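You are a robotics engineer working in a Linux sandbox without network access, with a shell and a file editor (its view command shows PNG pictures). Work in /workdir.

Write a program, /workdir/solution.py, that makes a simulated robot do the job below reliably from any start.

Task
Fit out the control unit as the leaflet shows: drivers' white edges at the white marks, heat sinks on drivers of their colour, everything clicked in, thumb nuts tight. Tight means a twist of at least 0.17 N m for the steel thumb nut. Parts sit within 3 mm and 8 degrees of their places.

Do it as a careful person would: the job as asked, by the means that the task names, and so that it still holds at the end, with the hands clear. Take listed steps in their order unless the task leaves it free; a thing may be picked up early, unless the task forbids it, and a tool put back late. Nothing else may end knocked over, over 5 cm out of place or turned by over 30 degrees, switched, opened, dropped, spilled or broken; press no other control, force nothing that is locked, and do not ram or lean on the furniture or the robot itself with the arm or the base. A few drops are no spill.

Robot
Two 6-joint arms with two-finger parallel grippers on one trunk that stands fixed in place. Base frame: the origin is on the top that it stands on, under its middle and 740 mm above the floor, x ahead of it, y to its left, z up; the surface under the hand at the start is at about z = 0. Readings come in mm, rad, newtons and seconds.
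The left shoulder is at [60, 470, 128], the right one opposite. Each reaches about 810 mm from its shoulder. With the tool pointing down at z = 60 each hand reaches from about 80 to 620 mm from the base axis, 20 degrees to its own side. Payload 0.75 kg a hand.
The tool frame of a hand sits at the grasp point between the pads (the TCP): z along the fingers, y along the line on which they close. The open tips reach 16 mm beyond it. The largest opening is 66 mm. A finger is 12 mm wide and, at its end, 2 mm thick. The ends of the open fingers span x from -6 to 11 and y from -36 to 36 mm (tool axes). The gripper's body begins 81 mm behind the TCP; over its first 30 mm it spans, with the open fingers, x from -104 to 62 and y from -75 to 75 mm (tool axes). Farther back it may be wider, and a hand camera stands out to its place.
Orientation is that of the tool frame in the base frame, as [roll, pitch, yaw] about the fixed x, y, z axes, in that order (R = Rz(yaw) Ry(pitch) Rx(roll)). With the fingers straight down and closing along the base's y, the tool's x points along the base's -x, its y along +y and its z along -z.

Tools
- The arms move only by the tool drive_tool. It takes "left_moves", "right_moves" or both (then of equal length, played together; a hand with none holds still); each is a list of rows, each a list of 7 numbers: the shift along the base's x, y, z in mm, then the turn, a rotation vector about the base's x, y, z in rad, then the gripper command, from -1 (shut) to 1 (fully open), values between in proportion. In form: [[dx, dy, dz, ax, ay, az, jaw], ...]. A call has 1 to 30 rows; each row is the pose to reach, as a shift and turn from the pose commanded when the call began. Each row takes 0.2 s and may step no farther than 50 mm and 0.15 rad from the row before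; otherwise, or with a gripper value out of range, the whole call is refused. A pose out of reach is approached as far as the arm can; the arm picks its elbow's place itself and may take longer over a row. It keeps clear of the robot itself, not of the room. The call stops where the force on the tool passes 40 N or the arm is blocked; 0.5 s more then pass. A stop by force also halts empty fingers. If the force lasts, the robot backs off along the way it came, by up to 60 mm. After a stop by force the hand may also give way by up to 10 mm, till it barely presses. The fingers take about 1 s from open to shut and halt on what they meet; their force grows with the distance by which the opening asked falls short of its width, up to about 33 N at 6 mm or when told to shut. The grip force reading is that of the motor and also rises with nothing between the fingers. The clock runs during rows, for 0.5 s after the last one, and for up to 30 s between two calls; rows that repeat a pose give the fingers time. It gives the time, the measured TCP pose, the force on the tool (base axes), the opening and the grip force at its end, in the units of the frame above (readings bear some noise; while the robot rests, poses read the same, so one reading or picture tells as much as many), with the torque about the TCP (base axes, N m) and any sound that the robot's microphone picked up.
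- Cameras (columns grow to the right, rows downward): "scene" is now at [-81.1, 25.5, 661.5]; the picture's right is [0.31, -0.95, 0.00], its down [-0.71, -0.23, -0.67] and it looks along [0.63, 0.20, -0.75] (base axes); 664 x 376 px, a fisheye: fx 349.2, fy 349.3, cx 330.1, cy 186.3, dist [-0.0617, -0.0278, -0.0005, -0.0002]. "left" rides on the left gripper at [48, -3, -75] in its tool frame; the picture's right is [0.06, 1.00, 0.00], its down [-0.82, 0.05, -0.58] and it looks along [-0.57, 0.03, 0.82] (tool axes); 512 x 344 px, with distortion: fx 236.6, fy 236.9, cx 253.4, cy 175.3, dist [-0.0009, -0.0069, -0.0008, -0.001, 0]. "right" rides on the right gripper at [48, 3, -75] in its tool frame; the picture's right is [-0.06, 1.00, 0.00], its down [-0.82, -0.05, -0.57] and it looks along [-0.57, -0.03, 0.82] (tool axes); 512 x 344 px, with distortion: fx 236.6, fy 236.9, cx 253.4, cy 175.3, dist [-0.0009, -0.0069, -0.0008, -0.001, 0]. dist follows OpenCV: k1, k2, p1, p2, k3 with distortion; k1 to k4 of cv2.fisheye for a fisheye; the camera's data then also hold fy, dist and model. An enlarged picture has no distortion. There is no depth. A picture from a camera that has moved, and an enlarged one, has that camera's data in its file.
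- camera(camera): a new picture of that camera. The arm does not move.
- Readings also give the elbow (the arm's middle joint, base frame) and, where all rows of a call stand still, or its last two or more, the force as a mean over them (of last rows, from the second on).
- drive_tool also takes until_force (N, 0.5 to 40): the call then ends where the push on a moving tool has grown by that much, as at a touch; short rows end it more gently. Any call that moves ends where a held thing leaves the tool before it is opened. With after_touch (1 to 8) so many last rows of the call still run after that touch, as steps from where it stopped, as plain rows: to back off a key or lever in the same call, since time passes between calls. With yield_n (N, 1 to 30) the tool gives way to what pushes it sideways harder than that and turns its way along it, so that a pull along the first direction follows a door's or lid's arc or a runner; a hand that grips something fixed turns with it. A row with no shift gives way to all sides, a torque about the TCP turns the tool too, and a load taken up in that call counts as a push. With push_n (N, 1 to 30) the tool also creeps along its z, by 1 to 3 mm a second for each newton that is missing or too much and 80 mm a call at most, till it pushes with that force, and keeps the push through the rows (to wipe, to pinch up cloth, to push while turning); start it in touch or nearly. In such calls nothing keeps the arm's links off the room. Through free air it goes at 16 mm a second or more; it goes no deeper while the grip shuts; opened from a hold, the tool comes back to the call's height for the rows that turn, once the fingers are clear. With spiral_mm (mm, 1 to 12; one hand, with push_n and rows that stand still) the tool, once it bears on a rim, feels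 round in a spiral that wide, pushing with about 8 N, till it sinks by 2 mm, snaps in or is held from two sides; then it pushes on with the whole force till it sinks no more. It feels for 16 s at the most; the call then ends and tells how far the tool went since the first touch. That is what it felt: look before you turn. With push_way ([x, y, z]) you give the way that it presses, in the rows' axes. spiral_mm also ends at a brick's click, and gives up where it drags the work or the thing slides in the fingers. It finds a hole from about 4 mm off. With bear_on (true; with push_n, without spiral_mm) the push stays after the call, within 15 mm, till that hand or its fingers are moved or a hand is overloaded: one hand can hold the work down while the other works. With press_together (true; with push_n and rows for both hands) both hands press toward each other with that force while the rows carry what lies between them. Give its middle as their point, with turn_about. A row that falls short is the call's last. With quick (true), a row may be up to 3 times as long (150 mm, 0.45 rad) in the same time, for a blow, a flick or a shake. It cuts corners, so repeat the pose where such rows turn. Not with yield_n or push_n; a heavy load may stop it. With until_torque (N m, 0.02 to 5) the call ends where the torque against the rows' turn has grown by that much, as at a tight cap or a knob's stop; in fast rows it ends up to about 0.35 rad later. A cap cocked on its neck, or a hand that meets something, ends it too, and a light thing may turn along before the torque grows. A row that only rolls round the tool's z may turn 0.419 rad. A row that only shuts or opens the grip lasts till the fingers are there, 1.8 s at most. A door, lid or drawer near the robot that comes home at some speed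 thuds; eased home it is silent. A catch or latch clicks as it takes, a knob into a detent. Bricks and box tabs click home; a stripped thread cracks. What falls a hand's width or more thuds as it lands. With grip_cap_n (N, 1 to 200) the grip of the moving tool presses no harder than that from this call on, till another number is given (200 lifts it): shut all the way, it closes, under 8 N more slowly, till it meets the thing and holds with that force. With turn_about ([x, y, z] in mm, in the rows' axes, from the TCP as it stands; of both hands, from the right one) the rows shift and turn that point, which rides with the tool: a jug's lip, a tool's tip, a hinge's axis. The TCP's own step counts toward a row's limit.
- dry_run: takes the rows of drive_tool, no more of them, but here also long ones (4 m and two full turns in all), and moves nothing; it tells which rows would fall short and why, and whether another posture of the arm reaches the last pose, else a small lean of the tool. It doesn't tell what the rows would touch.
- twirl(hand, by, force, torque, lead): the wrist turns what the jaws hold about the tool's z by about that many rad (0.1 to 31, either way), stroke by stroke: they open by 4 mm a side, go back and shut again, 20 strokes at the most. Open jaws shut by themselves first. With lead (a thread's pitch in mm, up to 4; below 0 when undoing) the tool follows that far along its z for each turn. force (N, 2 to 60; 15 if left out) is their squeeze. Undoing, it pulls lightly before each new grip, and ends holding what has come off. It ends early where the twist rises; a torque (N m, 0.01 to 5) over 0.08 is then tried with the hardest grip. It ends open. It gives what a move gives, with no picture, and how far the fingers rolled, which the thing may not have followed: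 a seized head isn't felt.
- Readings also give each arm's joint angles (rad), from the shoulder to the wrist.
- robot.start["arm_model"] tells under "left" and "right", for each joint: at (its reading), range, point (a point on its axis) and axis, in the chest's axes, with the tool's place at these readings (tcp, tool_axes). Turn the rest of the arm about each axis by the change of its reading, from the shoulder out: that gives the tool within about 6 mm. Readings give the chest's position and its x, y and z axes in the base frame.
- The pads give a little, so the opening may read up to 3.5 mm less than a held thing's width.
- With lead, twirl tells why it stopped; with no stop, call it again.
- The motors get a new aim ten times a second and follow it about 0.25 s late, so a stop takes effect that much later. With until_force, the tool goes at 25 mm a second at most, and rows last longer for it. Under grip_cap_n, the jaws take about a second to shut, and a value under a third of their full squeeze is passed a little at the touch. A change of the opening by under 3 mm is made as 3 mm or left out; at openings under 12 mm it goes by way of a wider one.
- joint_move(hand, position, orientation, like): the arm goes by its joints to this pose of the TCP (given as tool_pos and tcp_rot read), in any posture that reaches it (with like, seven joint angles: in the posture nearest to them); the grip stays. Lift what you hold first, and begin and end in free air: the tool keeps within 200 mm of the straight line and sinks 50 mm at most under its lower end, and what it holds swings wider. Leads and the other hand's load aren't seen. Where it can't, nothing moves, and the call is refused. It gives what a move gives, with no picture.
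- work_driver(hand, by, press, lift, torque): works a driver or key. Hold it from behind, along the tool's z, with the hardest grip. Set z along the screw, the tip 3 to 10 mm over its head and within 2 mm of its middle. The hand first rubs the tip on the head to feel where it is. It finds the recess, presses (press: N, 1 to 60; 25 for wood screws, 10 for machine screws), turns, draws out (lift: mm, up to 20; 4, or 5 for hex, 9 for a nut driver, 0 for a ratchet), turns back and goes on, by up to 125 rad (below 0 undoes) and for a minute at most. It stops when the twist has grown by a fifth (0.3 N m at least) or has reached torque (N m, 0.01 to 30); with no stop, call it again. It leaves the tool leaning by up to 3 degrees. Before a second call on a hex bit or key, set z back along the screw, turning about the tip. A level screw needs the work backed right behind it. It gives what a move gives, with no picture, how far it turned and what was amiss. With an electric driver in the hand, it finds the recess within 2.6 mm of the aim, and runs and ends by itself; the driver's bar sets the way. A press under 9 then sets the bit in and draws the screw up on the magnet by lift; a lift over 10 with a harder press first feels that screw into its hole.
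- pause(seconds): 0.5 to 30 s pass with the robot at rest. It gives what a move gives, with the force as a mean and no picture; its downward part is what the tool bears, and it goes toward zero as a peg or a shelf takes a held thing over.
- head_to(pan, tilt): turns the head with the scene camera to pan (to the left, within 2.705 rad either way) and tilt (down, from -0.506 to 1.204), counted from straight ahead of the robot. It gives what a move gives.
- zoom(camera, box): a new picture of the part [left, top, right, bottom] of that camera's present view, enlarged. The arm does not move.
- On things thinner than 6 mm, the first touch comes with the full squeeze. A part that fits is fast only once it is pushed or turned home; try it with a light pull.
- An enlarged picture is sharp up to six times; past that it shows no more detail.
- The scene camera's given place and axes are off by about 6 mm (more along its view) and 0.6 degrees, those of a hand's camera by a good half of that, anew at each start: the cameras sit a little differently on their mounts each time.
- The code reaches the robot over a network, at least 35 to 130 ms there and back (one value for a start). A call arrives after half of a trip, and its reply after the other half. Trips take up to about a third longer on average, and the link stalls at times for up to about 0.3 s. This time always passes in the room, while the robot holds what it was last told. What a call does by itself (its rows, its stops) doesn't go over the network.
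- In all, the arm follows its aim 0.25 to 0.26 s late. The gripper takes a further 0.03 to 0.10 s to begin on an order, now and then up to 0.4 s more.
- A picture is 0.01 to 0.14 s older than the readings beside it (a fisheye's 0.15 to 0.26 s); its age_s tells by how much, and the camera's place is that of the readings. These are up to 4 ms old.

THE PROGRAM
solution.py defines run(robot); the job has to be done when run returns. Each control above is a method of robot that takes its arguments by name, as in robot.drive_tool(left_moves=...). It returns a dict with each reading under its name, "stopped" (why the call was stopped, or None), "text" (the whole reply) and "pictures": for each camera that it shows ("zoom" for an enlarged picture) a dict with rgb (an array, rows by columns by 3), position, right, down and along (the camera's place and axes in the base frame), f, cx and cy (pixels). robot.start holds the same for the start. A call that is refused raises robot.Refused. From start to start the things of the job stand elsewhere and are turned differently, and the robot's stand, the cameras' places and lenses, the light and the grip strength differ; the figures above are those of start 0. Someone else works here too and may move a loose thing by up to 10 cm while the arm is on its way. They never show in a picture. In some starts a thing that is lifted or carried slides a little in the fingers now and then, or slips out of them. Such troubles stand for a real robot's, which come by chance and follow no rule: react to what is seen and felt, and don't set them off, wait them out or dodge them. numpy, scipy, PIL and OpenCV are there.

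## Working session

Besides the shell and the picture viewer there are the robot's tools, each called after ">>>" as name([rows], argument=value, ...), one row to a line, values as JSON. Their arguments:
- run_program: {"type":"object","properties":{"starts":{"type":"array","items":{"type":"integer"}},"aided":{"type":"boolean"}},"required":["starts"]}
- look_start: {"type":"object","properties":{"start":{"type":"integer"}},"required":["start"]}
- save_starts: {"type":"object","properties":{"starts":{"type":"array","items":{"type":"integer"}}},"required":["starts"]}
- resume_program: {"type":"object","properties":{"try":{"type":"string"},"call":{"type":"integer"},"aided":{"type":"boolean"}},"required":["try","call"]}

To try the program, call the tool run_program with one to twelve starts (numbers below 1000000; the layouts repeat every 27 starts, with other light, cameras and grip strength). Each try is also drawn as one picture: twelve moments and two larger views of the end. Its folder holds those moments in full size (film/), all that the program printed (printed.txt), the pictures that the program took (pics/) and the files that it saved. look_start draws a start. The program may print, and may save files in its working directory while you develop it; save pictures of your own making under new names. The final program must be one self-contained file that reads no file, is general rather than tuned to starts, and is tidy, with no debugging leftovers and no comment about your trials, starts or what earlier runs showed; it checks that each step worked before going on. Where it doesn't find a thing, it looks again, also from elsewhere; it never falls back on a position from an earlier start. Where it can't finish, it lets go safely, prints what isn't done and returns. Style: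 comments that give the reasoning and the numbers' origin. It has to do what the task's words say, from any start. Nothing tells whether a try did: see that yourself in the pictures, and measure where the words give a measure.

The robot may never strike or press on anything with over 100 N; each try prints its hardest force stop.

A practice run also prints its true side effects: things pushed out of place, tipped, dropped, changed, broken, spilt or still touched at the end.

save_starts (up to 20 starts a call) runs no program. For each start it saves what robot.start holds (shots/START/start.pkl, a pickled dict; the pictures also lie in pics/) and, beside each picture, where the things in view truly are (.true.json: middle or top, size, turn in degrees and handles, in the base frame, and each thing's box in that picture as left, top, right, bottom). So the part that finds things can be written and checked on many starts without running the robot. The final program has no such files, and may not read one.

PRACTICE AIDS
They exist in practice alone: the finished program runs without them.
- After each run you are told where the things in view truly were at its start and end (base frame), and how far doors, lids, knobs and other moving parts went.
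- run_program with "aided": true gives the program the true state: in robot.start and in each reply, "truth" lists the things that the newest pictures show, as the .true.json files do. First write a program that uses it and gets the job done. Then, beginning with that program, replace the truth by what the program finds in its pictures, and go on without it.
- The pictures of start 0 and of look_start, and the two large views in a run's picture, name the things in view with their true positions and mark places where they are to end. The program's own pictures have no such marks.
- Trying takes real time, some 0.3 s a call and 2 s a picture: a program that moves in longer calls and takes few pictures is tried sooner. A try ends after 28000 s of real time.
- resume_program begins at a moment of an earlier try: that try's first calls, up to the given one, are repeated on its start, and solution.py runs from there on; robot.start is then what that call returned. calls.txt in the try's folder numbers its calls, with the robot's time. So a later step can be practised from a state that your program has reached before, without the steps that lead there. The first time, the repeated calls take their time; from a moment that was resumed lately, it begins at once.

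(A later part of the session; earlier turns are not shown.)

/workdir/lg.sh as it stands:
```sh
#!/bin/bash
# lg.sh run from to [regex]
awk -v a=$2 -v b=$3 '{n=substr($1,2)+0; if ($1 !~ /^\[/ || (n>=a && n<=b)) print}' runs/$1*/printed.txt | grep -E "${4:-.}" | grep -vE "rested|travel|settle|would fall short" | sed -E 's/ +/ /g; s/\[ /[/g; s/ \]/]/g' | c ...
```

```bash
cd /workdir && cat src/60_room.py src/65_grasps.py
```

```text
# ------------------------------------------------------------------ where everything is, and moving through it

def nearest(points, bodies, beyond=60.0):
    """Least distance of the points from the (shape, pose) pairs, or beyond if that is less."""
    for shape, T in bodies:
        local = (points - T[:3, 3]) @ T[:3, :3]
        local = local[((local > shape.low - beyond) & (local < shape.high + beyond)).all(1)]
        if len(local):
            beyond = min(beyond, shape.distance(local).min())
    return beyond


class Room:
    """The arms, the unit, the parts and what stands about."""

    def __init__(self, robot):
        self.link = Link(robot)
        self.arms = [Arm(self.link, side, robot.start['pictures'][side]) for side in SHOULDER]
        self.parts = parts_in_order()
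        self.unit = self.leaflet = None
        self.racks = {}                 # shape: pose
        self.fixed = [(ARM_BASE, shift(*place[:2])) for place in SHOULDER.values()] + [(HEAD_POST, EYE)]

    def other(self, arm):
        return self.arms[arm is self.arms[0]]

    def holder(self, part):
        return next((arm for arm in self.arms if arm.held is part), None)

    def seated(self, but=None):
        return [(part.shape, self.unit @ part.seat) for part in self.parts if part.seated and part is not but]

    def bodies(self, but=None):
        """All that stands on the table."""
        loose = [(part.shape, part.T) for part in self.parts if part.T is not None and part is not but]
        return [(UNIT, self.unit), (LEAFLET, self.leaflet), *self.racks.items(), *self.seated(but), *loose, *self.fixed]

    def clearance(self, arm, q, opening, bodies, load=None):
        """How near the fingers with their load come to the bodies, and how near the rest of the arm comes to
        them or to the table."""
        T = arm.place(q)
        on_fingers, on_hand = (carry(T, points) for points in hand_points(round(opening)))
        if load is not None:
            on_fingers = np.vstack([on_fingers, carry(T, load)])
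        elbow = SHOULDER[arm.side] + UPPER_ARM * (rz(q[0]) @ ry(q[1] + ELBOW_BEND))[:, 2]
        forearm = np.linspace(elbow, carry(T, (0, 0, -HAND)), 12)
        # A stud could pass between the hand's points, so the unit's corners are tried against the hand too.
        studs = carry(self.unit, [(side * POST_X, BACK_ROW, STUD_TOP) for side in SIDES])
        return nearest(on_fingers, bodies, 30), min(nearest(on_hand, bodies), on_hand[:, 2].min(), nearest(studs, [(HAND_BODY, T)]),
                                                    nearest(forearm, [(LEAFLET, self.leaflet)], 130) - 65)

    def home(self, arm, waist):
        """Joint angles with the hand drawn in and high up, where it can turn freely."""
        q = arm.solve(pose(DOWN, SHOULDER[arm.side] * [1, 1, 0] + [230, 0, 260]))
        return np.r_[waist, q[1:5], 0.0]

    def travel(self, arm, goal):
        """Takes the hand to the goal, as high as it has to go over what lies between; by way of home if need be."""
        other = self.other(arm)
        bodies = self.bodies() + [(HAND_BODY, other.T), *other.bodies()]
        load = None if arm.held is None else carry(arm.grip, arm.held.shape.edge_at[::12])
        opening, start = max(arm.opening, 33 * (arm.jaw + 1)), arm.q

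        def raised(q, rise):
            return np.clip(q + wrap(arm.solve(arm.within_reach(shift(z=rise) @ arm.place(q))) - q), *ENDS) if rise else q

        def room_at(q):
            points = carry(arm.place(q), TIP[None] if load is None else np.vstack([TIP, load]))
            return min(*self.clearance(arm, q, opening, bodies, load), points[:, 2].min() - 5)

        def over(stations):
            """The way through the stations, raised where it is tight, and the least room along it."""
            line = [start]
            for a, b in zip(stations, stations[1:]):
                steps = max(np.abs(b - a).max() / 0.12, norm(arm.place(a)[:3, 3] - arm.place(b)[:3, 3]) / 25)
                line += list(np.linspace(a, b, int(steps) + 2)[1:])
            rises = [next((rise for rise in range(0, 160, 15) if room_at(raised(q, rise)) > 18), 0) for q in line]
            # The hand trails its aim by more than a row, so it goes up two rows early and comes down two late.
            rises = [max(rises[max(k - 2, 0):k + 3]) for k in range(len(line))]
            middle = [raised(q, rise) for q, rise in zip(line, rises)]
            up = [raised(start, rise) for rise in range(15, rises[0], 15)]
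            down = [raised(goal, rise) for rise in range(0, rises[-1], 15)][::-1]
            return [*up, *middle[:1] * 2, *middle[1:], *middle[-1:], *down], min(map(room_at, middle + up[1:] + down[:-2]))

        here, there = (np.r_[self.home(arm, q[0])[:5], q[5]] for q in (start, goal))
        enough, tried = min(15, room_at(start) - 2, room_at(goal) - 2), []
        for stations in ([start, goal], [start, there, goal], [start, here, goal], [start, here, there, goal]):
            tried.append(over(stations))
            if tried[-1][1] > max(enough, 5):
                break
        way, room = max(tried, key=lambda entry: entry[1])
        log('  travel', arm.side, len(tried), len(way), room)
        if room < min(enough, 3):
            raise Trouble(f'the {arm.side} hand has no free way')
        arm.aim, arm.bias = arm.aim + arm.bias, np.zeros(6)
        arm.follow(way)

    def park(self, arm):
        """Out of the way of the other arm."""
        if abs(arm.q[0]) > 0.1 or norm(arm.q[1:5] - self.home(arm, 0)[1:5]) > 0.2:
            self.travel(arm, np.r_[self.home(arm, 0)[:5], arm.q[5]])

    # -------------------------------------------------------------- the scene camera

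    def plan_view(self):
        """A plan of the table, taken with both arms swung out of the picture."""
        for arm in self.arms:
            if self.unit is not None:
                self.park(arm)
            arm.follow([self.home(arm, 0.9 * np.sign(SHOULDER[arm.side][1]))])
        self.link.do('head_to', pan=0.0, tilt=1.0)
        lens = self.link.robot.camera(camera='scene')['pictures']['scene']
        corners = [[(x, y, 0) for x in xs for y in (y0, y0 + 360)] for xs in ((-40, 310), (280, 680)) for y0 in (-660, -340, -20, 300)]
        plan = stitched(lens, [self.link.zoom('scene', scene_box(lens, points)) for points in corners])
        for arm in self.arms:
            arm.follow([self.home(arm, 0)])
        return plan

    def survey(self):
        """Finds the unit, what stands about and every part that is still loose."""
        survey = Survey(self.plan_view())
        for shape, T in self.fixed:
            survey.explain(shape, T, wholly=shape is HEAD_POST, doubt=12)
        self.unit = survey.unit([part for part in self.parts if part.seated])
        for shape, T in [(UNIT, self.unit), *self.seated()]:
            survey.explain(shape, T)
        self.leaflet = survey.leaflet()
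        survey.explain(LEAFLET, self.leaflet, wholly=True, doubt=8)
        self.racks = dict(survey.racks())
        for shape, T in self.racks.items():
            survey.explain(shape, T)
        loose = [part for part in self.parts if not part.seated and not self.holder(part)]
        for part in loose:
            part.T = None
            if part.kind == 'bridge':
                found = survey.best(part.shape, survey.peaks(part.colour, 100, BRIDGE_TOP, 2), 2, 60)
                if found and found.share > 0.3:
                    survey.explain(part.shape, found.T)
                    part.T = found.T
        survey.drop_clutter()
        survey.parts([part for part in loose if part.kind != 'bridge'], self.unit)

    # -------------------------------------------------------------- calibration

    def calibrate_eye(self, arm):
        """Finds how the camera really sits on the hand from the fingers that it sees."""
        tool = inv(arm.mount)
        prior = adjoint(tool).T @ stiffness([2.5, 2.5, 4, 0.2, 0.2, 0.2]) @ adjoint(tool)
        for width in (66, 20):
            arm.open_to(width)
            view = arm.look(carry(arm.T, [TIP + [0, side * width / 2, -10] for side in SIDES]), 16)
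            view.T = EYE
            found = max((fit(view, fingers(round(arm.opening, 1)), shift(z=depth) @ tool, prior, reach, expected=tool)
                         for depth, reach in ((0, 1), (0, 5), (-5, 4), (5, 4))), key=lambda f: f.score)
            log('eye', arm.side, found.score, gap(inv(arm.mount), found.T))
            if found.score > 0.35:
                tool, prior = found.T, prior + found.info
                arm.eye = inv(tool)

    def viewpoints(self, arm, point, distance, count):
        """Postures that show a point well from about that distance and differ as much as they can."""
        random, bodies, postures = np.random.default_rng(0), self.bodies(), []
        for _ in range(600):
            # The fingers leave free the part of the picture that lies less than 25 degrees off their direction.
            R = rotation([*random.uniform(-0.75, 0.75, 2), 0]) @ DOWN @ rz(random.uniform(-np.pi, np.pi))
            camera = point - random.uniform(0.89, 1.11) * distance * R @ ry(-16 * DEG)[:, 2]
            q = arm.solve(pose(R, camera - R @ arm.eye[:3, 3]))
            if slack(q) > 0.15 and camera[2] > point[2] + 0.73 * distance and np.greater(self.clearance(arm, q, 66, bodies), (29, 50)).all():
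                if cast(bodies, camera, unit(point - camera)[None])[0][0] > norm(point - camera) - 35:
                    postures.append(q)
        if not postures:
            return []
        chosen = [min(postures, key=lambda q: abs(q[3]) + abs(q[4] - 1.3) + abs(q[5]))]
        while len(chosen) < min(count, len(postures)):
            chosen.append(max(postures, key=lambda q: min(norm((q - c) * [1, 2, 2, 2, 2, 0.6]) for c in chosen)))
        return chosen

    def calibrate_arm(self, arm):
        """The joints read up to 5 degrees wrong. Views of the unit from several postures tell by how much."""
        arm.open_to(66)
        middle = shift(z=PCB_TOP)
        for q in sorted(self.viewpoints(arm, carry(self.unit, middle[:3, 3]), 243, 7), key=lambda q: q[5]):
            self.travel(arm, q)
            arm.follow([q] * 3)
            view = arm.look(carry(self.unit, middle[:3, 3]), 125)
            found = locate(view, UNIT, [self.unit @ pose(rz(a * DEG)) for a in (-8, -4, 0, 4, 8)], 50, [30, 30, 20, 5, 5, 8],
                           blind=arm.bodies(), level=False, tries=3)
            found = fit(view, UNIT, found.T, stiffness([30, 30, 30, 5, 5, 5]), 3, arm.bodies(), arm.bodies(), most=1200)
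            log('unit view', arm.side, found.score, found.count, gap(self.unit, found.T))
            if found.score > 0.45:
                arm.sights.append((arm.q, inv(arm.T) @ found.T @ middle, self.unit @ middle))
                arm.calibrate()
        if len(arm.sights) < 4:
            raise Trouble(f'the {arm.side} hand has too few good views of the unit')
        self.park(arm)

    def set_up(self):
        for arm in self.arms:
            # Drawing in first keeps the hand clear of whatever stands in front of it.
            arm.follow([np.r_[arm.q[0], self.home(arm, 0)[1:5], arm.q[5]], self.home(arm, 0)])
            self.calibrate_eye(arm)
        self.survey()
        for arm in self.arms[::-1]:
            self.calibrate_arm(arm)

# ------------------------------------------------------------------ ways to hold the parts

# T is the tool's pose in the part's frame; axis is the part's axis along which the fingers close.
Grasp = collections.namedtuple('Grasp', 'number T axis width upright cost')
# A way to work on a part that has the pose T, with the fingers opened so far.
Option = collections.namedtuple('Option', 'cost arm grasp T opening')

# For each kind: closing axis, the box whose two faces the pads may take, and a cost. The fuses, the relay and
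# the blocks leave their upper ends free when held by their narrow sides: that is where the other hand takes them.
# Grasps that cost CARRY_ONLY or more are not for fitting, those of ASIDE_ONLY only for laying a part elsewhere.
CARRY_ONLY, ASIDE_ONLY = 20, 40
PINCHES = {
    'driver': [(0, (18, 25, 0, 5.4), 0), (1, (18, 25, 0, 5.6), 4), (2, (18, 25, -5.8, CHIP_TOP), ASIDE_ONLY)],
    'sink': [(1, (14, 14, 0, 13), 0), (0, (14, 14, 0, 13), 1), (2, (14, 14, 0, 13), CARRY_ONLY)],
    'fuse': [(0, (4.4, 18, 0, 12.4), 0), (1, (4.6, 18.2, 0, 9), CARRY_ONLY), (2, (4.6, 18, -6.6, 12.4), ASIDE_ONLY)],
    'relay': [(0, (14, 28, 0, 24), 0), (1, (14, 28, 0, 18), CARRY_ONLY), (2, (14, 28, -5.8, 24), ASIDE_ONLY)],
    'block': [(0, (12, 22, 0, 15), 0), (1, (12, 22, 0, 11), CARRY_ONLY), (2, (12, 22, -7.8, 15), ASIDE_ONLY)],
    'bridge': [(1, (40, 50, 0, BRIDGE_TOP), 0)],
    'nut': [(axis, (23.6, 23.6, 0, NUT_TOP), 0 if axis < 2 else ASIDE_ONLY) for axis in range(3)],
    'fan': [(axis, (40, 40, 0, 15), 0) for axis in (0, 1)] + [(2, (40, 40, 0, 15), CARRY_ONLY)],
}
HANDS_APART = 20.0
DEEPEST, SPARE = 9.5, 0.8       # how far the tips go down a face at most, and how far they stay from its end


@functools.cache
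def grasps_of(kind):
    """The hand may tilt about the line between its pads. If it comes askew, the pads turn the part as they shut."""
    grasps = []
    for axis, (width, depth, low, high), cost in PINCHES[kind]:
        size, middle = np.array([width, depth, high - low]), np.array([0, 0, (low + high) / 2])
        for k, sign, flip, tilt, skew in itertools.product(np.delete(range(3), axis), SIDES, SIDES, np.arange(-48, 49, 8) * DEG, (0, -0.35, 0.35)):
            straight = sign * np.eye(3)[k]
            closing = rotation(skew * straight)[:, axis]
            z = rotation(tilt * closing) @ straight
            R = np.column_stack([np.cross(flip * closing, z), flip * closing, z])
            # Of a tilted tip, the lower corner counts; the pad's middle stays on the middle of the face.
            deep = min(DEEPEST, size[k] - SPARE - 5 * abs(np.sin(tilt)))
            tip = middle + straight * (0.7 * deep - size[k] / 2) + z * 0.3 * deep / np.cos(tilt)
            # A nut must lie on the axis that the wrist rolls about.
            T = pose(R, tip - R @ (TIP * [kind != 'nut', 1, 1]))
            awkward = abs(tilt) / DEG * 0.12 + max(abs(tilt) / DEG - 32, 0) * 0.3 + CARRY_ONLY * (kind == 'nut' and tilt != 0 and not cost)
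            grasps.append(Grasp(len(grasps), T, axis, size[axis] + 20 * abs(skew), straight[2] < 0,
                                (ASIDE_ONLY + 10 if skew else cost) + awkward))
    return grasps


def pokes_of(part, lean):
    """Like grasps, but with the shut fingertips on its top, across a heat sink's fins. A part that has wedged
    askew comes free when its higher end is pressed; lean is its turn about its x and y."""
    uphill = np.clip(np.array([-lean[1], lean[0]]) / (4 * DEG), -1, 1)
    top = np.r_[uphill * np.maximum(part.shape.high[:2] - [4, 5], 0), part.shape.high[2]]
    return [grasp._replace(T=pose(grasp.T[:3, :3], top - grasp.T[:3, :3] @ TIP), width=0.0)
            for grasp in grasps_of(part.kind) if grasp.upright and grasp.axis == 0 and grasp.cost < CARRY_ONLY]


def pulled_back(T, distance):
    return T @ shift(z=-distance)


@functools.cache
def hands_apart(kind, first, second):
    """The room between two hands that hold a part by these of its grasps; 0 if their fingers would touch."""
    a, b = grasps_of(kind)[first], grasps_of(kind)[second]
    if nearest(carry(b.T, hand_points(round(b.width + 6))[0]), [(fingers(round(a.width)), a.T)], 5) < 0:
        return 0.0
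    return min(nearest(carry(p.T, np.vstack(hand_points(round(p.width + 10)))), [(HAND_BODY, q.T)]) for p, q in ((a, b), (b, a)))


class Planner(Room):
    def options(self, arm, part, twins, grasps, rise):
        """The ways in which the arm can work on the part at one of its twin poses and rise straight up from there, best first."""
        bodies = [(shape, at) for shape, at in self.bodies(but=part) if norm(carry(at, shape.middle) - twins[0][:3, 3]) < shape.radius + 400]
        # Far from the unit the arm's heights are some mm off; the table is then as low as the part seems to lie.
        found, floor = [], min(carry(twins[0], part.shape.corners)[:, 2].min(), 0)
        for twin, grasp in itertools.product(twins, grasps):
            tool = twin @ grasp.T
            lean = np.arccos(np.clip(-tool[2, 2], -1, 1))
            if lean > 60 * DEG:
                continue
            q, above = arm.solve(tool), arm.solve(shift(z=rise) @ tool)
            free = min(slack(q), slack(above))
            if free < 0 or abs(q[5] - above[5]) > 1:
                continue
            for play, cost in ((5.0, 0), (2.5, 3)):
                opening = max(grasp.width + 2 * play, 13)
                fingers_room, hand_room = self.clearance(arm, q, opening, bodies)
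                fingers_room = min(fingers_room, carry(tool, hand_points(round(opening))[0])[:, 2].min() - floor + 0.3)
                if fingers_room > 0.4 and hand_room > 5 and arm.allowed(tool, 3):
                    cost += 6 * (not arm.allowed(tool, 11)) + 4 * part.failures[arm.side, grasp.number]
                    cost += grasp.cost + lean / DEG * 0.05 + 25 * max(0.25 - free, 0) + 0.3 * max(25 - hand_room, 0) + 0.1 * abs(q[5])
                    found.append(Option(cost, arm, grasp, twin, opening))
                    break
        return sorted(found, key=lambda option: option.cost)

    def fittings(self, part):
        """The ways to set the part into its seat. A nut is turned about the tool's axis, so the hand can't tilt against
        it; where no arm reaches its stud upright, both lean a little, which the pads take up."""
        seat, grasps = self.unit @ part.seat, [grasp for grasp in grasps_of(part.kind) if grasp.upright and grasp.cost < CARRY_ONLY]
        for lean in range(8) if part.kind == 'nut' else (0,):
            found = []
            for arm in self.arms:
                R = rotation(lean * DEG * unit(np.cross(UP, SHOULDER[arm.side] - seat[:3, 3]))) @ seat[:3, :3]
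                found += self.options(arm, part, part.twins(pose(R, seat[:3, 3])), grasps, part.rim + 11)
            if found:
                break
        return sorted(found, key=lambda option: option.cost)

    def takings(self, part, T, limit=ASIDE_ONLY):
        twins, grasps = part.twins(T)[:3] if part.kind == 'nut' else [T], [grasp for grasp in grasps_of(part.kind) if grasp.cost < limit]
        return sorted((option for arm in self.arms for option in self.options(arm, part, twins, grasps, 8)), key=lambda option: option.cost)

    def meeting(self, part, giver, given, taker, taken):
        """A pose in the air at which one hand can take the part from the other, given the two grasps."""
        a, b = given.T[:3, 2], taken.T[:3, 2]
        apart = unit(a - b)
        down = unit(a + b) if norm(a + b) > 0.1 else given.T[:3, 0]
        own, across = np.column_stack([apart, down, np.cross(apart, down)]), unit(SHOULDER[taker.side] - SHOULDER[giver.side])
        found, bodies = [], self.bodies(but=part)
        for x, y, z, yaw, swing in itertools.product((170, 230, 290), (-90, 0, 90), (90, 150, 210), (-0.5, 0, 0.5), np.arange(-1.2, 1.3, 0.4)):
            R = rz(yaw) @ ry(swing) @ np.column_stack([across, -UP, np.cross(across, -UP)]) @ own.T
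            T = pose(R, (x, y, z))
            postures = giver.solve(T @ given.T), taker.solve(T @ taken.T), taker.solve(pulled_back(T @ taken.T, 60))
            free = min(map(slack, postures))
            if free > 0.08:
                found.append((z / 60 + abs(swing) + abs(yaw) + 15 * max(0.35 - free, 0), T, postures))
        for cost, T, postures in sorted(found, key=lambda entry: entry[0])[:60]:
            if all(min(self.clearance(arm, q, 40, bodies)) > 25 for arm, q in zip((giver, taker, taker), postures)):
                return T
        return None

    def route(self, part, takings, fittings):
        """The best way from one of the takings to the seat: (taking, meeting or None, fitting), or None if there is none."""
        pairs = sorted(itertools.product(takings, fittings), key=lambda pair: pair[0].cost + pair[1].cost)
        for taking, fitting in pairs:
            if taking.arm is fitting.arm and taking.grasp is fitting.grasp:
                return taking, None, fitting
        # What stands upright is better laid down within the other arm's reach than passed on in the air.
        crossed = [(taking, fitting, hands_apart(part.kind, taking.grasp.number, fitting.grasp.number)) for taking, fitting in pairs
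                   if taking.arm is not fitting.arm and taking.grasp.axis != fitting.grasp.axis and not taking.grasp.upright]
        crossed.sort(key=lambda entry: entry[0].cost + entry[1].cost + 0.3 * max(HANDS_APART + 15 - entry[2], 0))
        for taking, fitting, _ in [entry for entry in crossed if entry[2] > HANDS_APART][:8]:
            meeting = self.meeting(part, taking.arm, taking.grasp, fitting.arm, fitting.grasp)
            if meeting is not None:
                return taking, meeting, fitting
        return None

    def free_poses(self, part, T, hand):
        """Poses on free spots between the arms: on the side that is lowest at T, then on those it usually lies on,
        and at last just as it hangs in a hand that points along hand and is turned upright."""
        bodies = self.bodies(but=part)
        upper = np.abs(T[2, :3]).argmax()
        sides = [(upper, np.sign(T[2, upper]))] + ([(0, 1), (0, -1)] if part.lying else [(2, 1)])
        for up in [sign * T[:3, axis] for axis, sign in dict.fromkeys(sides)] + [-hand]:
            level, rests = Rotation.align_vectors([UP], [up])[0].as_matrix() @ T[:3, :3], []
            for yaw in np.arange(12) * np.pi / 6:
                spots = []
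                for x, y in itertools.product(range(120, 440, 25), range(-200, 201, 25)):
                    rest = part.resting(rz(yaw) @ level, (x, y, 0))
                    room = nearest(carry(rest, part.shape.edge_at[::25]), bodies, 45)
                    if room > 12:
                        spots.append((np.hypot(x - 180, 2.5 * y) / 10 - room + norm(gap(T, rest)[3:]), rest))
                spots.sort(key=lambda entry: entry[0])
                rests += spots[:24:8]
            yield from (rest for _, rest in sorted(rests, key=lambda entry: entry[0]))

    def detour(self, part, takings, fittings):
        """A way to take the part and to lay it down where a route begins, or failing that anywhere: (taking, laying) or None."""
        def layings(taking, rest):
            # If the fingertips reach past the part, it is let go of that much above the table.
            rest = rest @ inv(takings[0].T) @ taking.T
            below = -carry(rest @ taking.grasp.T, hand_points(round(taking.grasp.width + 10))[0])[:, 2].min()
            return self.options(taking.arm, part, [shift(z=max(below + 1, 0)) @ rest], [taking.grasp], 8)

        anywhere = None
        for rest in self.free_poses(part, takings[0].T, (takings[0].T @ takings[0].grasp.T)[:3, 2]) if takings else ():
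            ways = [(taking, laying) for taking in takings[:40] for laying in layings(taking, rest)]
            if ways:
                way = min(ways, key=lambda way: way[0].cost + way[1].cost)
                anywhere = anywhere or way
                if self.route(part, self.takings(part, rest), fittings):
                    return way
        return anywhere
```

```bash
cd /workdir && cat dev/harness.py dev/x_all.py; ls runs | tail -30; ls runs/058_start35 | head -50
```

```text
# ======== dev harness
import pickle, base64, time, traceback, zlib
np.set_printoptions(precision=2,suppress=True,linewidth=200)
LAST=[0]; LIMIT=[300]; CALLS=[0]; MOVES=[]; VIEWS=[]; ROOM=[None]
TROUBLES=[]
def log(*a):
    if a[0]=='TROUBLE': TROUBLES.append(a)
    print(f'[{CALLS[0]}]',*[np.round(x,2) if isinstance(x,(float,np.floating)) else x for x in a],flush=True)
class Counting:
    def __init__(s,r): s._r=r; s.start=r.start; s.Refused=r.Refused
    def __getattr__(s,n):
        f=getattr(s._r,n)
        def g(**k):
            CALLS[0]+=1; r=f(**k)
            if r.get('stopped'): log('STOPPED',n,r['stopped'][:130])
            t=r.get('text','') if n!='dry_run' else ''
            if CALLS[0]-LAST[0]>LIMIT[0]: raise SystemError('dev limit')
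            if r.get('heard'): log('HEARD',r['heard'])
            if 'short' in t: log('TEXT',[l[-110:] for l in t.split('\n') if 'short' in l])
            if r.get('truth'): TRUTH.update({t['name']:t for t in r['truth']})
            return r
        return g
TRUTH={}
_follow=Arm.follow
def follow(self,aims,**o):
    r=_follow(self,aims,**o); MOVES.append((CALLS[0],self.side,self.aim.copy(),self.q.copy(),self.lead.copy(),self.reading('force'),self.offsets)); return r
Arm.follow=follow
_look=Arm.look
def look(self,*a,**k):
    v=_look(self,*a,**k); v.call=CALLS[0]
    VIEWS.append(dict(call=CALLS[0],side=self.side,T=v.T,tool=self.T,opening=self.opening,tint=self.tint,held=self.held and ROOM[0].parts.index(self.held),grip=self.grip,unit=ROOM[0].unit,f=v.f,c=v.centre)); return v
Arm.look=look
SH={'fuse':FUSE_RACK,'driver':DRIVER_RACK}
def state(room):
    d={k:v for k,v in room.__dict__.items() if k not in('link','arms','parts','racks','fixed')}
    d['racks']={k:room.racks[v] for k,v in SH.items() if v in room.racks}
    d['parts']=[{k:v for k,v in p.__dict__.items() if k!='shape'} for p in room.parts]
    d['arms']=[dict({k:v for k,v in a.__dict__.items() if k not in('link','lens','held','grasp')},held=a.held and room.parts.index(a.held),
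                    grasp=getattr(a,'grasp',None) and tuple(a.grasp),lens={k:v for k,v in a.lens.items() if k!='rgb'}) for a in room.arms]
    d['call']=CALLS[0]; return d
def checkpoint(room,name=''):
    for t in TRUTH.values():
        if name and name.split()[0] in t['name']+' white black orange'*(t['name'] in('relay','square fan','fan bridge')) and name.split()[-1] in t['name']: log('TRUE',t['name'],carry(inv(room.unit),t['centre']),'yaw',round(wrap(t['yaw']*DEG-yaw_of(room.unit))/DEG),'tilt',t['tilt'])
    LAST[0]=CALLS[0]; pickle.dump(state(room),open(f'state_{CALLS[0]}.pkl','wb')); log('CHECKPOINT',name)
def truly(room,side,word):
    r=room.link.robot.camera(camera=side)
    for t in r.get('truth',[]):
        if (word in t['name'] and t['centre'][2]>30) or t['name']=='control unit': log('TRUE',t['name'],t['centre'],t['yaw'],'tilt',t['tilt'],t.get('foot_top_z'))
def restore(cls,robot,d):
    room=cls.__new__(cls); room.link=Link(robot); room.parts=parts_in_order(); LAST[0]=CALLS[0]=d['call']
    room.fixed=[(ARM_BASE, shift(*place[:2])) for place in SHOULDER.values()] + [(HEAD_POST, EYE)]
    room.__dict__.update({k:v for k,v in d.items() if k not in('arms','parts','racks','call')}); room.racks={SH[k]:v for k,v in d['racks'].items()}
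    for p,e in zip(room.parts,d['parts']): p.__dict__.update({k:v for k,v in e.items() if k not in("seat","rim")}); p.seated=p.seated or p.fitted; p.T=None if p.seated else p.T
    room.arms=[]
    for e in d['arms']:
        a=Arm.__new__(Arm); a.rests=0; a.bias=np.zeros(6); a.__dict__.update(e); a.link=room.link; a.lens=dict(e['lens'],rgb=np.zeros((344,512,3),'u1')); a.held=None if e['held'] is None else room.parts[e['held']]
        if e.get('grasp'): a.grasp=Grasp(*e['grasp'])
        room.arms.append(a)
    return room
def harness(robot,cls,body):
    robot=Counting(robot); t0=time.time()
    try:
        if STATE: room=ROOM[0]=restore(cls,robot,pickle.loads(base64.b64decode(STATE)))
        else:
            room=ROOM[0]=cls(robot); room.set_up(); room.link.do('pause',seconds=.5); checkpoint(room,'set up')
        body(room)
    except Exception: print("EXC",[l.strip() for l in traceback.format_exc().split("\n") if l.startswith("  File") or (l and l[0]!=" ")][-7:])
    pickle.dump(dict(moves=MOVES,views=VIEWS),open('dev.pkl','wb')); log('END real',time.time()-t0,'cpu',time.process_time(),'sim',room.link.last['t'])
LIMIT[0]=450
def body(room):
    report=[]
    for k,part in enumerate(room.parts):
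        if part.fitted or (part.kind=='sink' and not room.parts[k-4].fitted) or (k>14 and not room.parts[14].fitted): continue
        c=CALLS[0]; n=len(TROUBLES)
        try: room.install(part)
        except (Trouble,SystemError) as e:
            log('FAILED',part.name,e); LAST[0]=CALLS[0]; room.clear_hands()
        room.link.do('pause',seconds=.5); checkpoint(room,part.name); report.append(f"{k}:{CALLS[0]-c}{'!'*(len(TROUBLES)-n)}{'' if part.fitted else ' FAILED'}")
    room.clear_hands(); room.link.robot.camera(camera='scene'); print('\n'*3+' '*1500); print('REPORT',' '.join(report))
def run(robot): harness(robot,Job,body)
056_start0
056_start1
056_start2
056_start4
056_start6
056_start7
056_start8
056_start9
057_start27
057_start28
057_start29
057_start30
057_start31
057_start32
057_start33
057_start34
057_start35
057_start36
058_start10
058_start11
058_start12
058_start13
058_start14
058_start15
058_start16
058_start17
058_start18
058_start19
058_start28
058_start35
calls.txt
dev.pkl
film
film.png
pics
printed.txt
solution.py
state_1088.pkl
state_1149.pkl
state_1397.pkl
state_1454.pkl
state_1517.pkl
state_1554.pkl
state_1661.pkl
state_1789.pkl
state_1819.pkl
state_206.pkl
state_289.pkl
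state_386.pkl
state_471.pkl
state_511.pkl
state_547.pkl
state_582.pkl
state_615.pkl
state_708.pkl
state_82.pkl
```

```bash
cd /workdir && W=150 ./lg.sh 058_start35 708 1088 '^\[' | grep -vE "trim|miss|  held |before|  unit" | head -120; cat dev/t25.py
```

```text
[708] TRUE red blade fuse [-75.77 -26.35 55.38] yaw -179 tilt 2
[708] CHECKPOINT red fuse
[708] PLAN blue fuse 2 right 1 20.96 26.2 right 20.96 21.46
[714] rack 0.41 75 [0.38 -2.39 1.19 0.01 0. 0.02]
[714] see blue fuse 24 0.7 0.45 [278.05 -6.81 3.95] moved [-1.23 -0.75 1.75] tilt 2.26
[717] see blue fuse 1 0.62 0.41 [277.95 -6.57 2.89] moved [-0.1 0.23 -1.06] tilt 2.42
[719] at part [-1.27 0.27 -0.15 -1.06 0.21 0.35] [1.1, 2.0, 3.2]
[720] shut 17.3 33.0 [-1.06 0.77 0.52 -1.08 0.17 0.4]
[722] held blue fuse 0.63 301 [-0.08 -0.06 0.94 -0.34 -0.6 -0.4] opening 17.3
[722] ASIDE blue fuse [147.7 1.07 3.92]
[725] held blue fuse 0.77 301 [-0.01 -0.03 0.84 -0.13 -0.73 -0.31] opening 17.3
[729] PLAN blue fuse 3 right 1 20.96 21.59 left 0.0 0.11
[734] see blue fuse 24 0.72 0.53 [146.64 -0.79 2.5] moved [1.1 -0.43 -0.] tilt 0.6
[737] see blue fuse 1 0.65 0.55 [146.7 -0.51 2.52] moved [0.07 0.28 0.02] tilt 1.48
[741] at part [-0.82 0.56 0.09 0.4 -1.09 -0.06] [0.7, 3.1, 3.1]
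[742] shut 17.3 32.7 [-1.01 0.9 0.52 0.31 -1.15 -0.05]
[744] held blue fuse 0.76 366 [-0.97 0.04 0.36 -0.13 2.65 -0.15] opening 17.3
[748] held blue fuse 0.78 379 [-0.85 -0.1 0.72 -0.45 1.08 -0.03] opening 17.3
[754] giver 0.46 491 [3.15 1.31 -0.91 0.45 -0.01 0.53]
[754] given 0.5 180 [1.21 -0.96 -0.88 -0.18 0.26 0.62]
[757] giver 0.32 334 [-0.38 0.1 0.16 0.07 0.1 0.04]
[757] given 0.51 191 [1.66 0.71 0.19 -0.59 0.62 0.5]
[767] at part [-0.2 0.61 1.77 0.03 -2.23 -1.04] [1.6, 3.4, -0.7]
[768] shut 8.3 33.1 [-0.92 4.24 1.59 -0.36 -2.36 -2.01]
[770] STOPPED drive_tool stopped in row 9 (left hand): the force on the tool passed its limit at 40 N (the readings are from after the stop) (hand on 
[770] TROUBLE stopped in row 9 (left hand): the force on the tool passed its limit at 40 N (the readings are from after the stop) (hand on the other a
[774] ASIDE blue fuse [147.72 0.99 3.56]
[781] held blue fuse 0.5 363 [0.08 0.42 0.41 0.21 1.01 -0.96] opening 17.3
[781] held again 0.74 361 [1.82 0.33 0.39 0.96 -5.16 -0.49]
[785] PLAN blue fuse 3 right 1 20.96 22.07 left 0.0 0.11
[789] see blue fuse 24 0.7 0.54 [144.22 1.25 2.84] moved [0.92 0.02 0.34] tilt 0.76
[793] see blue fuse 1 0.7 0.54 [144.54 1.28 2.79] moved [0.32 0.03 -0.04] tilt 1.1
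[798] at part [-0.9 0.14 1.74 0.2 1.44 0.11] [1.1, 1.8, 5.3]
[799] shut 17.3 33.0 [-1.02 -0.12 1.77 0.31 1.38 0.15]
[801] held blue fuse 0.78 375 [0.05 0.02 -0.21 0.02 0.57 -0.01] opening 17.3
[805] held blue fuse 0.8 373 [0.12 -0.12 0.15 -0.54 -0.8 -0.03] opening 17.3
[810] giver 0.48 494 [3.01 1.24 -1.12 0.46 -0.03 0.47]
[810] given 0.45 165 [1.64 0.38 -0.16 -0.48 0.29 0.44]
[812] giver 0.35 391 [0.59 0.34 0.36 -0.13 0.14 0.18]
[812] given 0.53 187 [1.71 -1.19 -1.16 -0.04 0.37 0.57]
[815] at part [0.39 0.3 0.04 -0.88 0.53 0.09] [-1.6, 7.4, -0.4]
[816] shut 4.0 33.1 [0.87 0.71 0.61 -0.71 0.4 0.15]
[820] held blue fuse 0.18 144 [0.11 0.09 0.08 0.25 -0.81 -0.08] opening 4.0
[820] held again 0.68 119 [0.8 -0.02 3.55 -0.19 -1.6 0.3]
[827] unit 0.82 392 [-0.11 0.48 0.13 -0.01 -0.01 -0.01] z -0.2
[827] held blue fuse 0.62 130 [-0.38 -0.25 0.73 -0.38 -0.4 0.97] opening 4.0
[830] unit 0.82 385 [0.26 0.02 -0.05 0.11 -0.06 0.14] z -0.24
[830] held blue fuse 0.55 130 [-0.28 0.13 0.5 0.67 -0.57 0.36] opening 4.0
[830] held again 0.55 162 [-2.89 -0.04 9.55 1.58 34.01 -1.12]
[831] height [-0.23 0.74 5.71 0.47 -0.11 -0.17] [-1.6, 3.7, 5.0]
[832] height [-0.22 0.73 5.41 0.47 -0.11 -0.23] [0.4, 2.2, 6.8]
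[833] height [-0.14 0.28 3.5 0.38 0.04 -0.41] [-0.4, 1.2, 6.9]
[835] height [0.04 0.45 2.79 0.32 0.14 -0.53] [1.2, -2.2, 12.7]
[836] height [0.11 -0.34 1.86 0.08 0.07 -0.55] [0.2, -3.0, 15.0]
[837] press 8 [0.1, -0.8, 12.8] [228.54 189.95 52.25]
[838] press 13 [2.1, -5.4, 17.6] [228.6 189.97 52.13]
[839] press 18 [0.4, -1.8, 22.8] [228.67 190.04 51.92]
[840] press 22 [4.2, -6.7, 33.5] [228.69 190.08 51.93]
[841] press 26 [5.8, -9.0, 34.8] [228.76 190.05 51.93]
[841] sounds []
[845] unit 0.84 409 [-0.02 -0.79 0.05 -0.09 0.05 0.26] z -0.19
[845] seated blue fuse 0.54 279 [0. -2.43 10.24 -0.65 -0.71 -1.2]
[845] TROUBLE the blue fuse has not clicked in
[848] PLAN blue fuse 3 left 0 0.0 0.15 left 0.0 0.11
[852] see blue fuse 24 0.13 0.03 [231.47 195.49 44.81] moved [4.54 5.7 -20.22] tilt 4.45
[852] see blue fuse 300 0.59 1.19 [232.19 189.18 57.89] moved [5.26 -0.61 -7.15] tilt 24.07
[852] see blue fuse 1 0.61 1.22 [225.62 190.08 69.63] moved [-1.32 0.29 4.59] tilt 10.17
[852] PLAN blue fuse 3 left 0 0.0 1.36 left 0.0 0.11
[856] see blue fuse 24 0.28 0.06 [246.22 193.56 43.03] moved [14.03 4.38 -14.86] tilt 18.82
[856] see blue fuse 300 0.59 1.1 [222.88 191.01 66.22] moved [-9.31 1.83 8.33] tilt 3.03
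[856] see blue fuse 1 0.41 1.15 [228.7 190.07 59.93] moved [-3.49 0.89 2.05] tilt 26.22
[856] PLAN blue fuse 3 left 0 0.0 0.26 left 0.0 0.11
[860] see blue fuse 24 0.07 0.01 [238.65 186.45 42.67] moved [15.77 -4.57 -23.55] tilt 7.15
[860] see blue fuse 300 0.55 1.26 [223.33 190.2 68.03] moved [0.45 -0.81 1.81] tilt 7.66
[860] see blue fuse 1 0.66 1.24 [224.41 190.38 69.61] moved [1.53 -0.64 3.38] tilt 13.34
[863] see blue fuse 1 0.57 1.19 [225.04 189.44 64.99] moved [0.63 -0.94 -4.61] tilt 21.22
[863] see blue fuse 24 0.07 -0.08 [228.26 191.59 46.43] moved [3.85 1.21 -23.17] tilt 7.79
[863] see blue fuse 300 0.58 1.28 [224.07 189.44 63.94] moved [-0.34 -0.94 -5.66] tilt 4.48
[865] see blue fuse 1 0.5 1.1 [223.65 189.99 65.56] moved [-1.39 0.56 0.56] tilt 35.83
[865] see blue fuse 24 0.05 -0.06 [230.44 193.25 45.49] moved [5.4 3.81 -19.5] tilt 7.74
[865] see blue fuse 300 0.58 1.15 [223.1 190.05 65.49] moved [-1.94 0.62 0.5] tilt 4.23
[867] see blue fuse 1 0.44 1.2 [223.98 190.13 66.6] moved [0.88 0.08 1.11] tilt 4.69
[867] see blue fuse 24 0.06 -0.12 [227.34 188.57 44.24] moved [4.24 -1.48 -21.26] tilt 10.65
[867] see blue fuse 300 0.49 1.04 [223.66 190.09 66.19] moved [0.56 0.03 0.69] tilt 4.29
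[871] at part [2.45 -0.28 -0.37 1.08 -8.75 0.13] [0.8, -1.2, 4.1]
[872] shut 4.0 32.2 [2.58 0.11 0.46 0.98 -8.69 0.13]
[873] STOPPED drive_tool stopped in row 4 (left hand): the held thing left the tool; the commanded pose is now the measured one
[873] TROUBLE the blue fuse has slipped out of the left hand
[891] survey blue fuse 0.28 0.02 [238.59 198.95 44.64]
[891] survey yellow fuse 0.77 0.67 [325.51 -89.4 4.02]
[891] survey green block 0.71 0.63 [300.36 -181.27 7.91]
[891] survey orange block 0.74 0.8 [404.59 120.7 5.96]
[891] survey black fan 0.9 0.41 [412.68 197.7 6.23]
[891] survey white relay 0.7 0.55 [55.95 -265.23 9.86]
[891] survey steel nut 0.89 0.59 [326.37 -41.81 8.52]
[891] survey steel nut 0.9 0.5 [267.07 -284.67 8.18]
[895] see blue fuse 24 0.13 0.2 [228.54 183.03 44.71] moved [4.66 -6.02 -5.49] tilt 7.25
[895] see blue fuse 300 0.62 1.16 [229. 190.04 57.3] moved [5.12 0.99 7.1] tilt 4.57
[895] PLAN blue fuse 3 left 0 0.0 0.43 left 0.0 0.1
[899] see blue fuse 24 0.19 0.24 [222.62 197.3 48.04] moved [-6.38 7.26 -9.26] tilt 4.08
[899] see blue fuse 300 0.57 1.16 [229.29 189.71 57.55] moved [0.29 -0.33 0.25] tilt 5.1
[899] see blue fuse 1 0.53 1.17 [229.8 189.59 59.83] moved [0.8 -0.45 2.53] tilt 1.38
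[902] see blue fuse 1 0.6 1.24 [230.89 190.26 64.56] moved [1.6 0.55 7.01] tilt 7.78
[902] see blue fuse 24 0.11 0.31 [225.13 185.4 46.96] moved [-4.16 -4.31 -10.59] tilt 9.08
[902] see blue fuse 300 0.62 1.04 [230.64 189.23 64.83] moved [1.35 -0.48 7.28] tilt 14.09
[904] see blue fuse 1 0.54 0.9 [233.96 190.07 67.47] moved [3.07 -0.18 2.91] tilt 20.16
[904] see blue fuse 24 0.05 0.07 [227.06 186.3 44.27] moved [-3.84 -3.96 -20.29] tilt 5.82
[904] see blue fuse 300 0.66 0.92 [233.4 190.25 66.41] moved [2.51 -0.01 1.85] tilt 1.58
[908] see blue fuse 1 0.63 1.09 [231.99 190.08 66.66] moved [-1.41 -0.17 0.25] tilt 2.28
[908] see blue fuse 24 0.1 0.14 [228.31 186.08 43.97] moved [-5.09 -4.16 -22.44] tilt 7.79
[908] see blue fuse 300 0.6 1.06 [234.1 190.1 66.36] moved [0.7 -0.14 -0.05] tilt 13.82
[912] at part [0.82 -0.17 0.1 0.13 -1.01 0.14] [1.1, -0.9, 4.0]
[913] shut 4.0 33.3 [0.79 -0.26 0.81 0.23 -1.07 0.15]
[914] STOPPED drive_tool stopped in row 4 (left hand): the held thing left the tool; the commanded pose is now the measured one
[914] TROUBLE the blue fuse has slipped out of the left hand
[933] survey blue fuse 0.27 -0.0 [238.63 199.7 44.63]
[933] survey yellow fuse 0.77 0.68 [325.5 -89.41 4.13]
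[933] survey green block 0.71 0.63 [300.42 -181.29 7.87]
[933] survey orange block 0.75 0.8 [404.61 120.7 6.01]
[933] survey black fan 0.9 0.42 [412.58 197.65 6.41]
# crops of hand views: run:call:x,y,z[:half]
exec(open('/workdir/dev/common.py').read())
ims=[]; C={}
for a in sys.argv[1:]:
    run,call,X,*h=a.split(':'); D=C[run]=C.get(run) or load_views('/workdir/runs/'+run)
    v=[v for v in D['views'] if v['call']==int(call)][-1]
    ims.append(label(crop(view_of(v),np.array(eval(X),float),float(h[0]) if h else 30,[],300),a[:22]))
grid(ims,4)
```

```bash
cd /workdir && rm -f m.png && python3 dev/t25.py 058_start35:820:228,190,200:400 058_start35:827:228.6,190,62:25 058_start35:830:228.6,190,60:25 058_start35:845:228.6,190,55:30 058_start35:852:228.6,190,55:30 058_start35:860:228.6,190,55:30 058_start35:867:228.6,190,55:30 058_start35:899:228.6,190,55:30; grep -n "TRUE" runs/058_start35/printed.txt | head -30; grep -n -A12 "fuse" src/30_models.py | head -80
```

```text
119:[206] TRUE red motor driver [-59.4   24.79  52.16] yaw -2 tilt 0
182:[289] TRUE green motor driver [-23.96  25.41  52.26] yaw 0 tilt 0
228:[386] TRUE blue motor driver [12.44 25.64 52.33] yaw 0 tilt 0
284:[471] TRUE purple motor driver [48.39 25.12 52.53] yaw 0 tilt 0
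344:[511] TRUE red heat sink [-59.46  26.9   65.36] yaw 180 tilt 0
386:[547] TRUE green heat sink [-24.55  26.48  65.43] yaw -179 tilt 0
436:[582] TRUE blue heat sink [11.53 27.13 65.29] yaw 1 tilt 0
485:[615] TRUE purple heat sink [47.57 27.35 65.29] yaw 0 tilt 0
600:[708] TRUE red blade fuse [-75.77 -26.35  55.38] yaw -179 tilt 2
1022:[1088] TRUE blue blade fuse [-52.86 -25.31  57.  ] yaw -180 tilt 7
1093:[1149] TRUE yellow blade fuse [-29.88 -25.64  55.41] yaw -180 tilt 1
1322:[1397] TRUE relay [ -1.08 -26.66  61.53] yaw -180 tilt 4
1384:[1454] TRUE green terminal block [ 30.13 -25.93  57.29] yaw -1 tilt 0
1465:[1517] TRUE orange terminal block [ 58.51 -26.41  57.21] yaw -180 tilt 0
1507:[1554] TRUE fan bridge [-6.03 25.52 83.24] yaw 0 tilt 0
1565:[1661] TRUE steel thumb nut [445.16  23.8    6.8 ] yaw -101 tilt 0
1642:[1789] TRUE steel thumb nut [89.49 26.35 91.12] yaw 151 tilt 0
1685:[1819] TRUE fan bridge [-5.85 25.56 82.23] yaw 0 tilt 0
1686:[1819] TRUE square fan [-5.85 25.56 93.23] yaw 0 tilt 0
13:SOCKET_TOP = {'driver': 50.65, 'fuse': 52.15, 'relay': 51.2, 'block': 53.2}
14-CHIP_TOP, CHIP_Y, BRIDGE_TOP, NUT_TOP = 7.4, 1.5, 8.8, 13.0
15-SIDES = (-1, 1)
16-
17-
18-def unit_solids():
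19-    def socket(kind, x, y, width, depth, paint):
20-        return box(about(x, width), about(y, depth), (PCB_TOP, SOCKET_TOP[kind]), paint)
21-
22-    solids = [box(210, 130, (6, 37.1), 'case'), box(170, 112.1, (39.6, PCB_TOP), 'pcb'),
23-              box(10, about(-6, 10), (PCB_TOP, 42.9), 'black'), socket('relay', RELAY_X, FRONT_ROW, 16.2, 28.1, 'white')]
24-    for x in DRIVER_X.values():
25-        solids += [socket('driver', x, BACK_ROW, 20, 24, 'black'), box(about(x, 14.3), (4.85, 8.1), (PCB_TOP, 42.4), 'white')]
26:    solids += [socket('fuse', x, FRONT_ROW, 9, 22, 'black') for x in FUSE_X.values()]
27-    solids += [socket('block', x, FRONT_ROW, 14.1, 25.1, colour) for colour, x in BLOCK_X.items()]
28-    for side in SIDES:
29-        solids += [box(about(side * POST_X, 16), about(BACK_ROW, 30), (36, POST_TOP), 'case', 0.9),
30-                   disc(side * POST_X, BACK_ROW, 5.8, (POST_TOP, STUD_TOP), 'white', 12)]
31-        solids += [disc(side * 80, y, 5, (PCB_TOP, 43.6), 'steel', 10) for y in (-51, 51)]
32-    return solids
33-
34-
35-def driver_solids(colour):
36-    solids = [box(18, (-12.45, 12.5), (4, 5.4), colour), box(16.9, (-12.5, -8.73), (3.99, 5.85), 'white'),
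37-              box(8.9, about(CHIP_Y, 8.9), (5.4, CHIP_TOP), 'black')]
38-    for side in SIDES:
--
48:def fuse_solids(colour):
49-    return [box(4, 18, (0, 11), colour, 0.6), box(5, 19, (10.4, 12.4), colour, 0.3)] + [
50-        box(0.6, about(side * 4.7, 5.3), (-6.6, 0), 'brass') for side in SIDES]
51-
52-
53-def relay_solids(colour):
54-    return [box(14, 28, (0, 24), colour, 0.8)] + [box(about(side * 3.2, 0.6), about((k - 1.5) * 5.85, 2.6), (-5.8, 0), 'brass')
55-                                                   for side in SIDES for k in range(4)]
56-
57-
58-def block_solids(colour):
59-    return [box(12, 22, (0, 15), colour, 0.8), box(7, 18, (-7.8, 1), colour, 0.5)] + [
60-        disc(0, y, 3, (14, 15.05), 'white', 8, decal=True) for y in (-7.5, -2.5, 2.5, 7.5)]
--
166:        *(Part('fuse', c, fuse_solids, shift(x, FRONT_ROW, SOCKET_TOP['fuse']), lying=True) for c, x in FUSE_X.items()),
167-        Part('relay', 'white', relay_solids, shift(RELAY_X, FRONT_ROW, SOCKET_TOP['relay']), lying=True),
168-        *(Part('block', c, block_solids, shift(x, FRONT_ROW, SOCKET_TOP['block']), lying=True) for c, x in BLOCK_X.items()),
169-        Part('bridge', 'orange', bridge_solids, shift(0, BACK_ROW, POST_TOP)),
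170-        *(Part('nut', 'steel', nut_solids, shift(side * POST_X, BACK_ROW, on_bridge), 12) for side in SIDES),
171-        Part('fan', 'black', fan_solids, shift(0, BACK_ROW, on_bridge), 4)]
172-
173-
174-# ------------------------------------------------------------------ the hand, in its tool frame
175-
176-TIP = np.array([3.3, 0.0, 16.0])        # the middle between the fingers' ends, which are 10 mm wide
177-
178-
```

View /workdir/m.png

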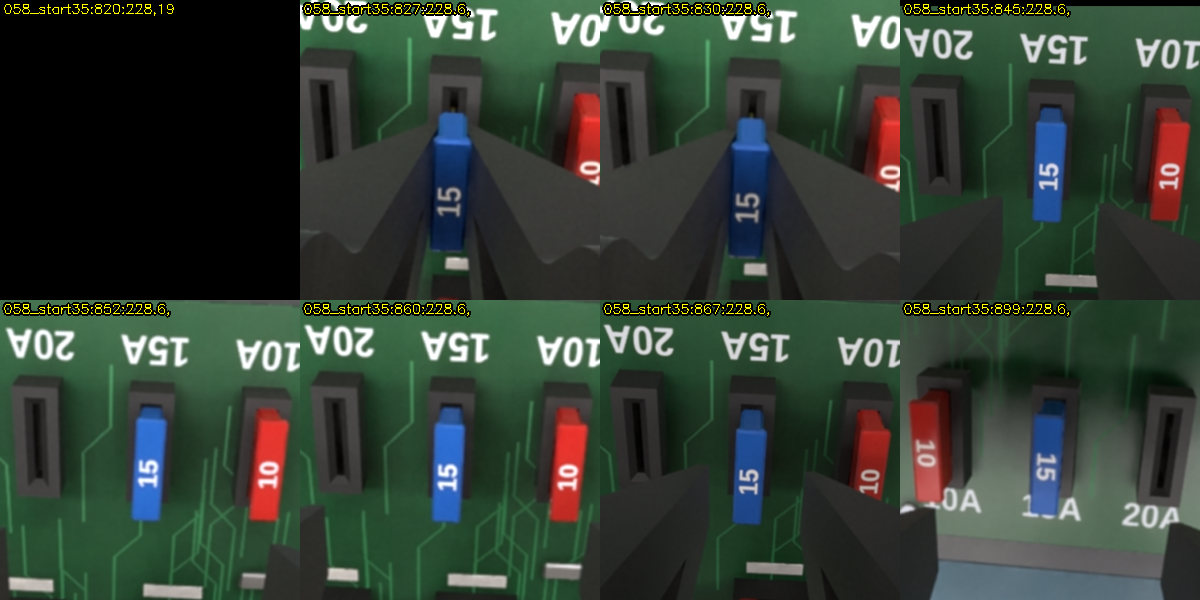

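```bash
cd /workdir && for r in runs/058_*; do echo $r $(grep REPORT $r/printed.txt); grep -h "TRUE" $r/printed.txt | awk '$NF>=3' | cut -c1-100; done
```

```text
runs/058_start10 REPORT 0:114 1:31 2:32 3:166 4:29 5:31 6:33 7:32 8:59 9:65 10:75 11:170! 12:56 13:58 14:38 15:162! 16:98 17:38
[917] TRUE relay [  2.07 -44.02  61.44] yaw -1 tilt 3
runs/058_start11 REPORT 0:26 1:72 2:54! 3:106 4:33 5:30 6:27 7:33 8:61 9:66 10:59 11:69 12:58 13:53 14:39 15:154! 16:302!!!! 17:39
[589] TRUE blue blade fuse [-41.05 -23.69  56.11] yaw 179 tilt 3
[717] TRUE relay [  9.84 -25.    61.38] yaw 178 tilt 3
runs/058_start12 REPORT 0:110 1:107 2:27 3:80 4:29 5:37 6:86 7:29 8:61 9:450!!!! 10:96 11:321!! 12:79 13:65 14:37 15:133 16:130 17:47
[647] TRUE red blade fuse [-67.08 -38.62  55.95] yaw -180 tilt 3
[1514] TRUE relay [  8.7  -37.42  61.14] yaw 179 tilt 5
runs/058_start13 REPORT 0:34 1:76 2:50 3:130 4:33 5:33 6:37 7:36 8:91 9:63 10:62 11:80 12:59 13:64 14:39 15:204 16:109 17:24
[803] TRUE relay [ 11.31 -35.19  61.5 ] yaw 179 tilt 3
runs/058_start14 REPORT 0:31 1:28 2:52 3:36 4:33 5:58! 6:30 7:42 8:67 9:64 10:84 11:89 12:161 13:61 14:46 15:158 16:113 17:46
[694] TRUE relay [  0.43 -29.61  61.39] yaw -179 tilt 5
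runs/058_start15 REPORT 0:133 1:96! 2:27 3:117 4:29 5:28 6:38 7:33 8:59 9:65 10:187!! 11:105 12:56 13:64 14:38 15:189 16:128 17:35
[892] TRUE yellow blade fuse [-25.07 -29.3   56.17] yaw 178 tilt 3
[997] TRUE relay [  2.45 -29.48  60.98] yaw 179 tilt 5
runs/058_start16 REPORT 0:38 1:361!! 2:33 3:37 4:38 5:34 6:31 7:28 8:63 9:71 10:66 11:184 12:67 13:61 14:49! 15:110 16:121 17:29
runs/058_start17 REPORT 0:32 1:32 2:57 3:33 4:110 5:31 6:33 7:27 8:117! 9:66 10:88 11:108 12:192 13:59 14:39! 15:134 16:99 17:40
[814] TRUE relay [  6.93 -19.87  61.11] yaw -1 tilt 3
runs/058_start18 REPORT 0:31 1:107 2:29 3:124 4:34 5:131! 6:25 7:28 8:76 9:62 10:60 11:109!!!!!!!!! 12:58 13:57 14:30 15:99 16:124 17:28
[788] TRUE yellow blade fuse [-42.93 -24.51  55.15] yaw 179 tilt 3
runs/058_start19 REPORT 0:137! 1:31 2:33 3:56 4:32 5:31 6:33 7:27 8:294!!! 9:138 10:55 11:184! 12:57 13:59 14:37 15:92 16:146 17:32
[892] TRUE blue blade fuse [-48.28 -32.56  55.86] yaw -179 tilt 3
[947] TRUE yellow blade fuse [-26.26 -31.06  56.36] yaw 180 tilt 6
[1131] TRUE relay [  1.86 -32.82  61.02] yaw -180 tilt 3
runs/058_start28 REPORT 0:26 1:41 2:29 3:132 4:32 5:34 6:103 7:33 8:72 9:81 10:63 11:111! 12:294 13:61 14:41 15:145! 16:98 17:26
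[837] TRUE relay [  8.75 -27.06  61.17] yaw 0 tilt 3
runs/058_start35 REPORT 0:124 1:83 2:97 3:85 4:40 5:36 6:35 7:33 8:93 9:380!!!!!!!! FAILED 10:61 11:248! 12:57 13:63! 14:37 15:107 16:128 17:30
[1088] TRUE blue blade fuse [-52.86 -25.31  57.  ] yaw -180 tilt 7
[1397] TRUE relay [ -1.08 -26.66  61.53] yaw -180 tilt 4
```

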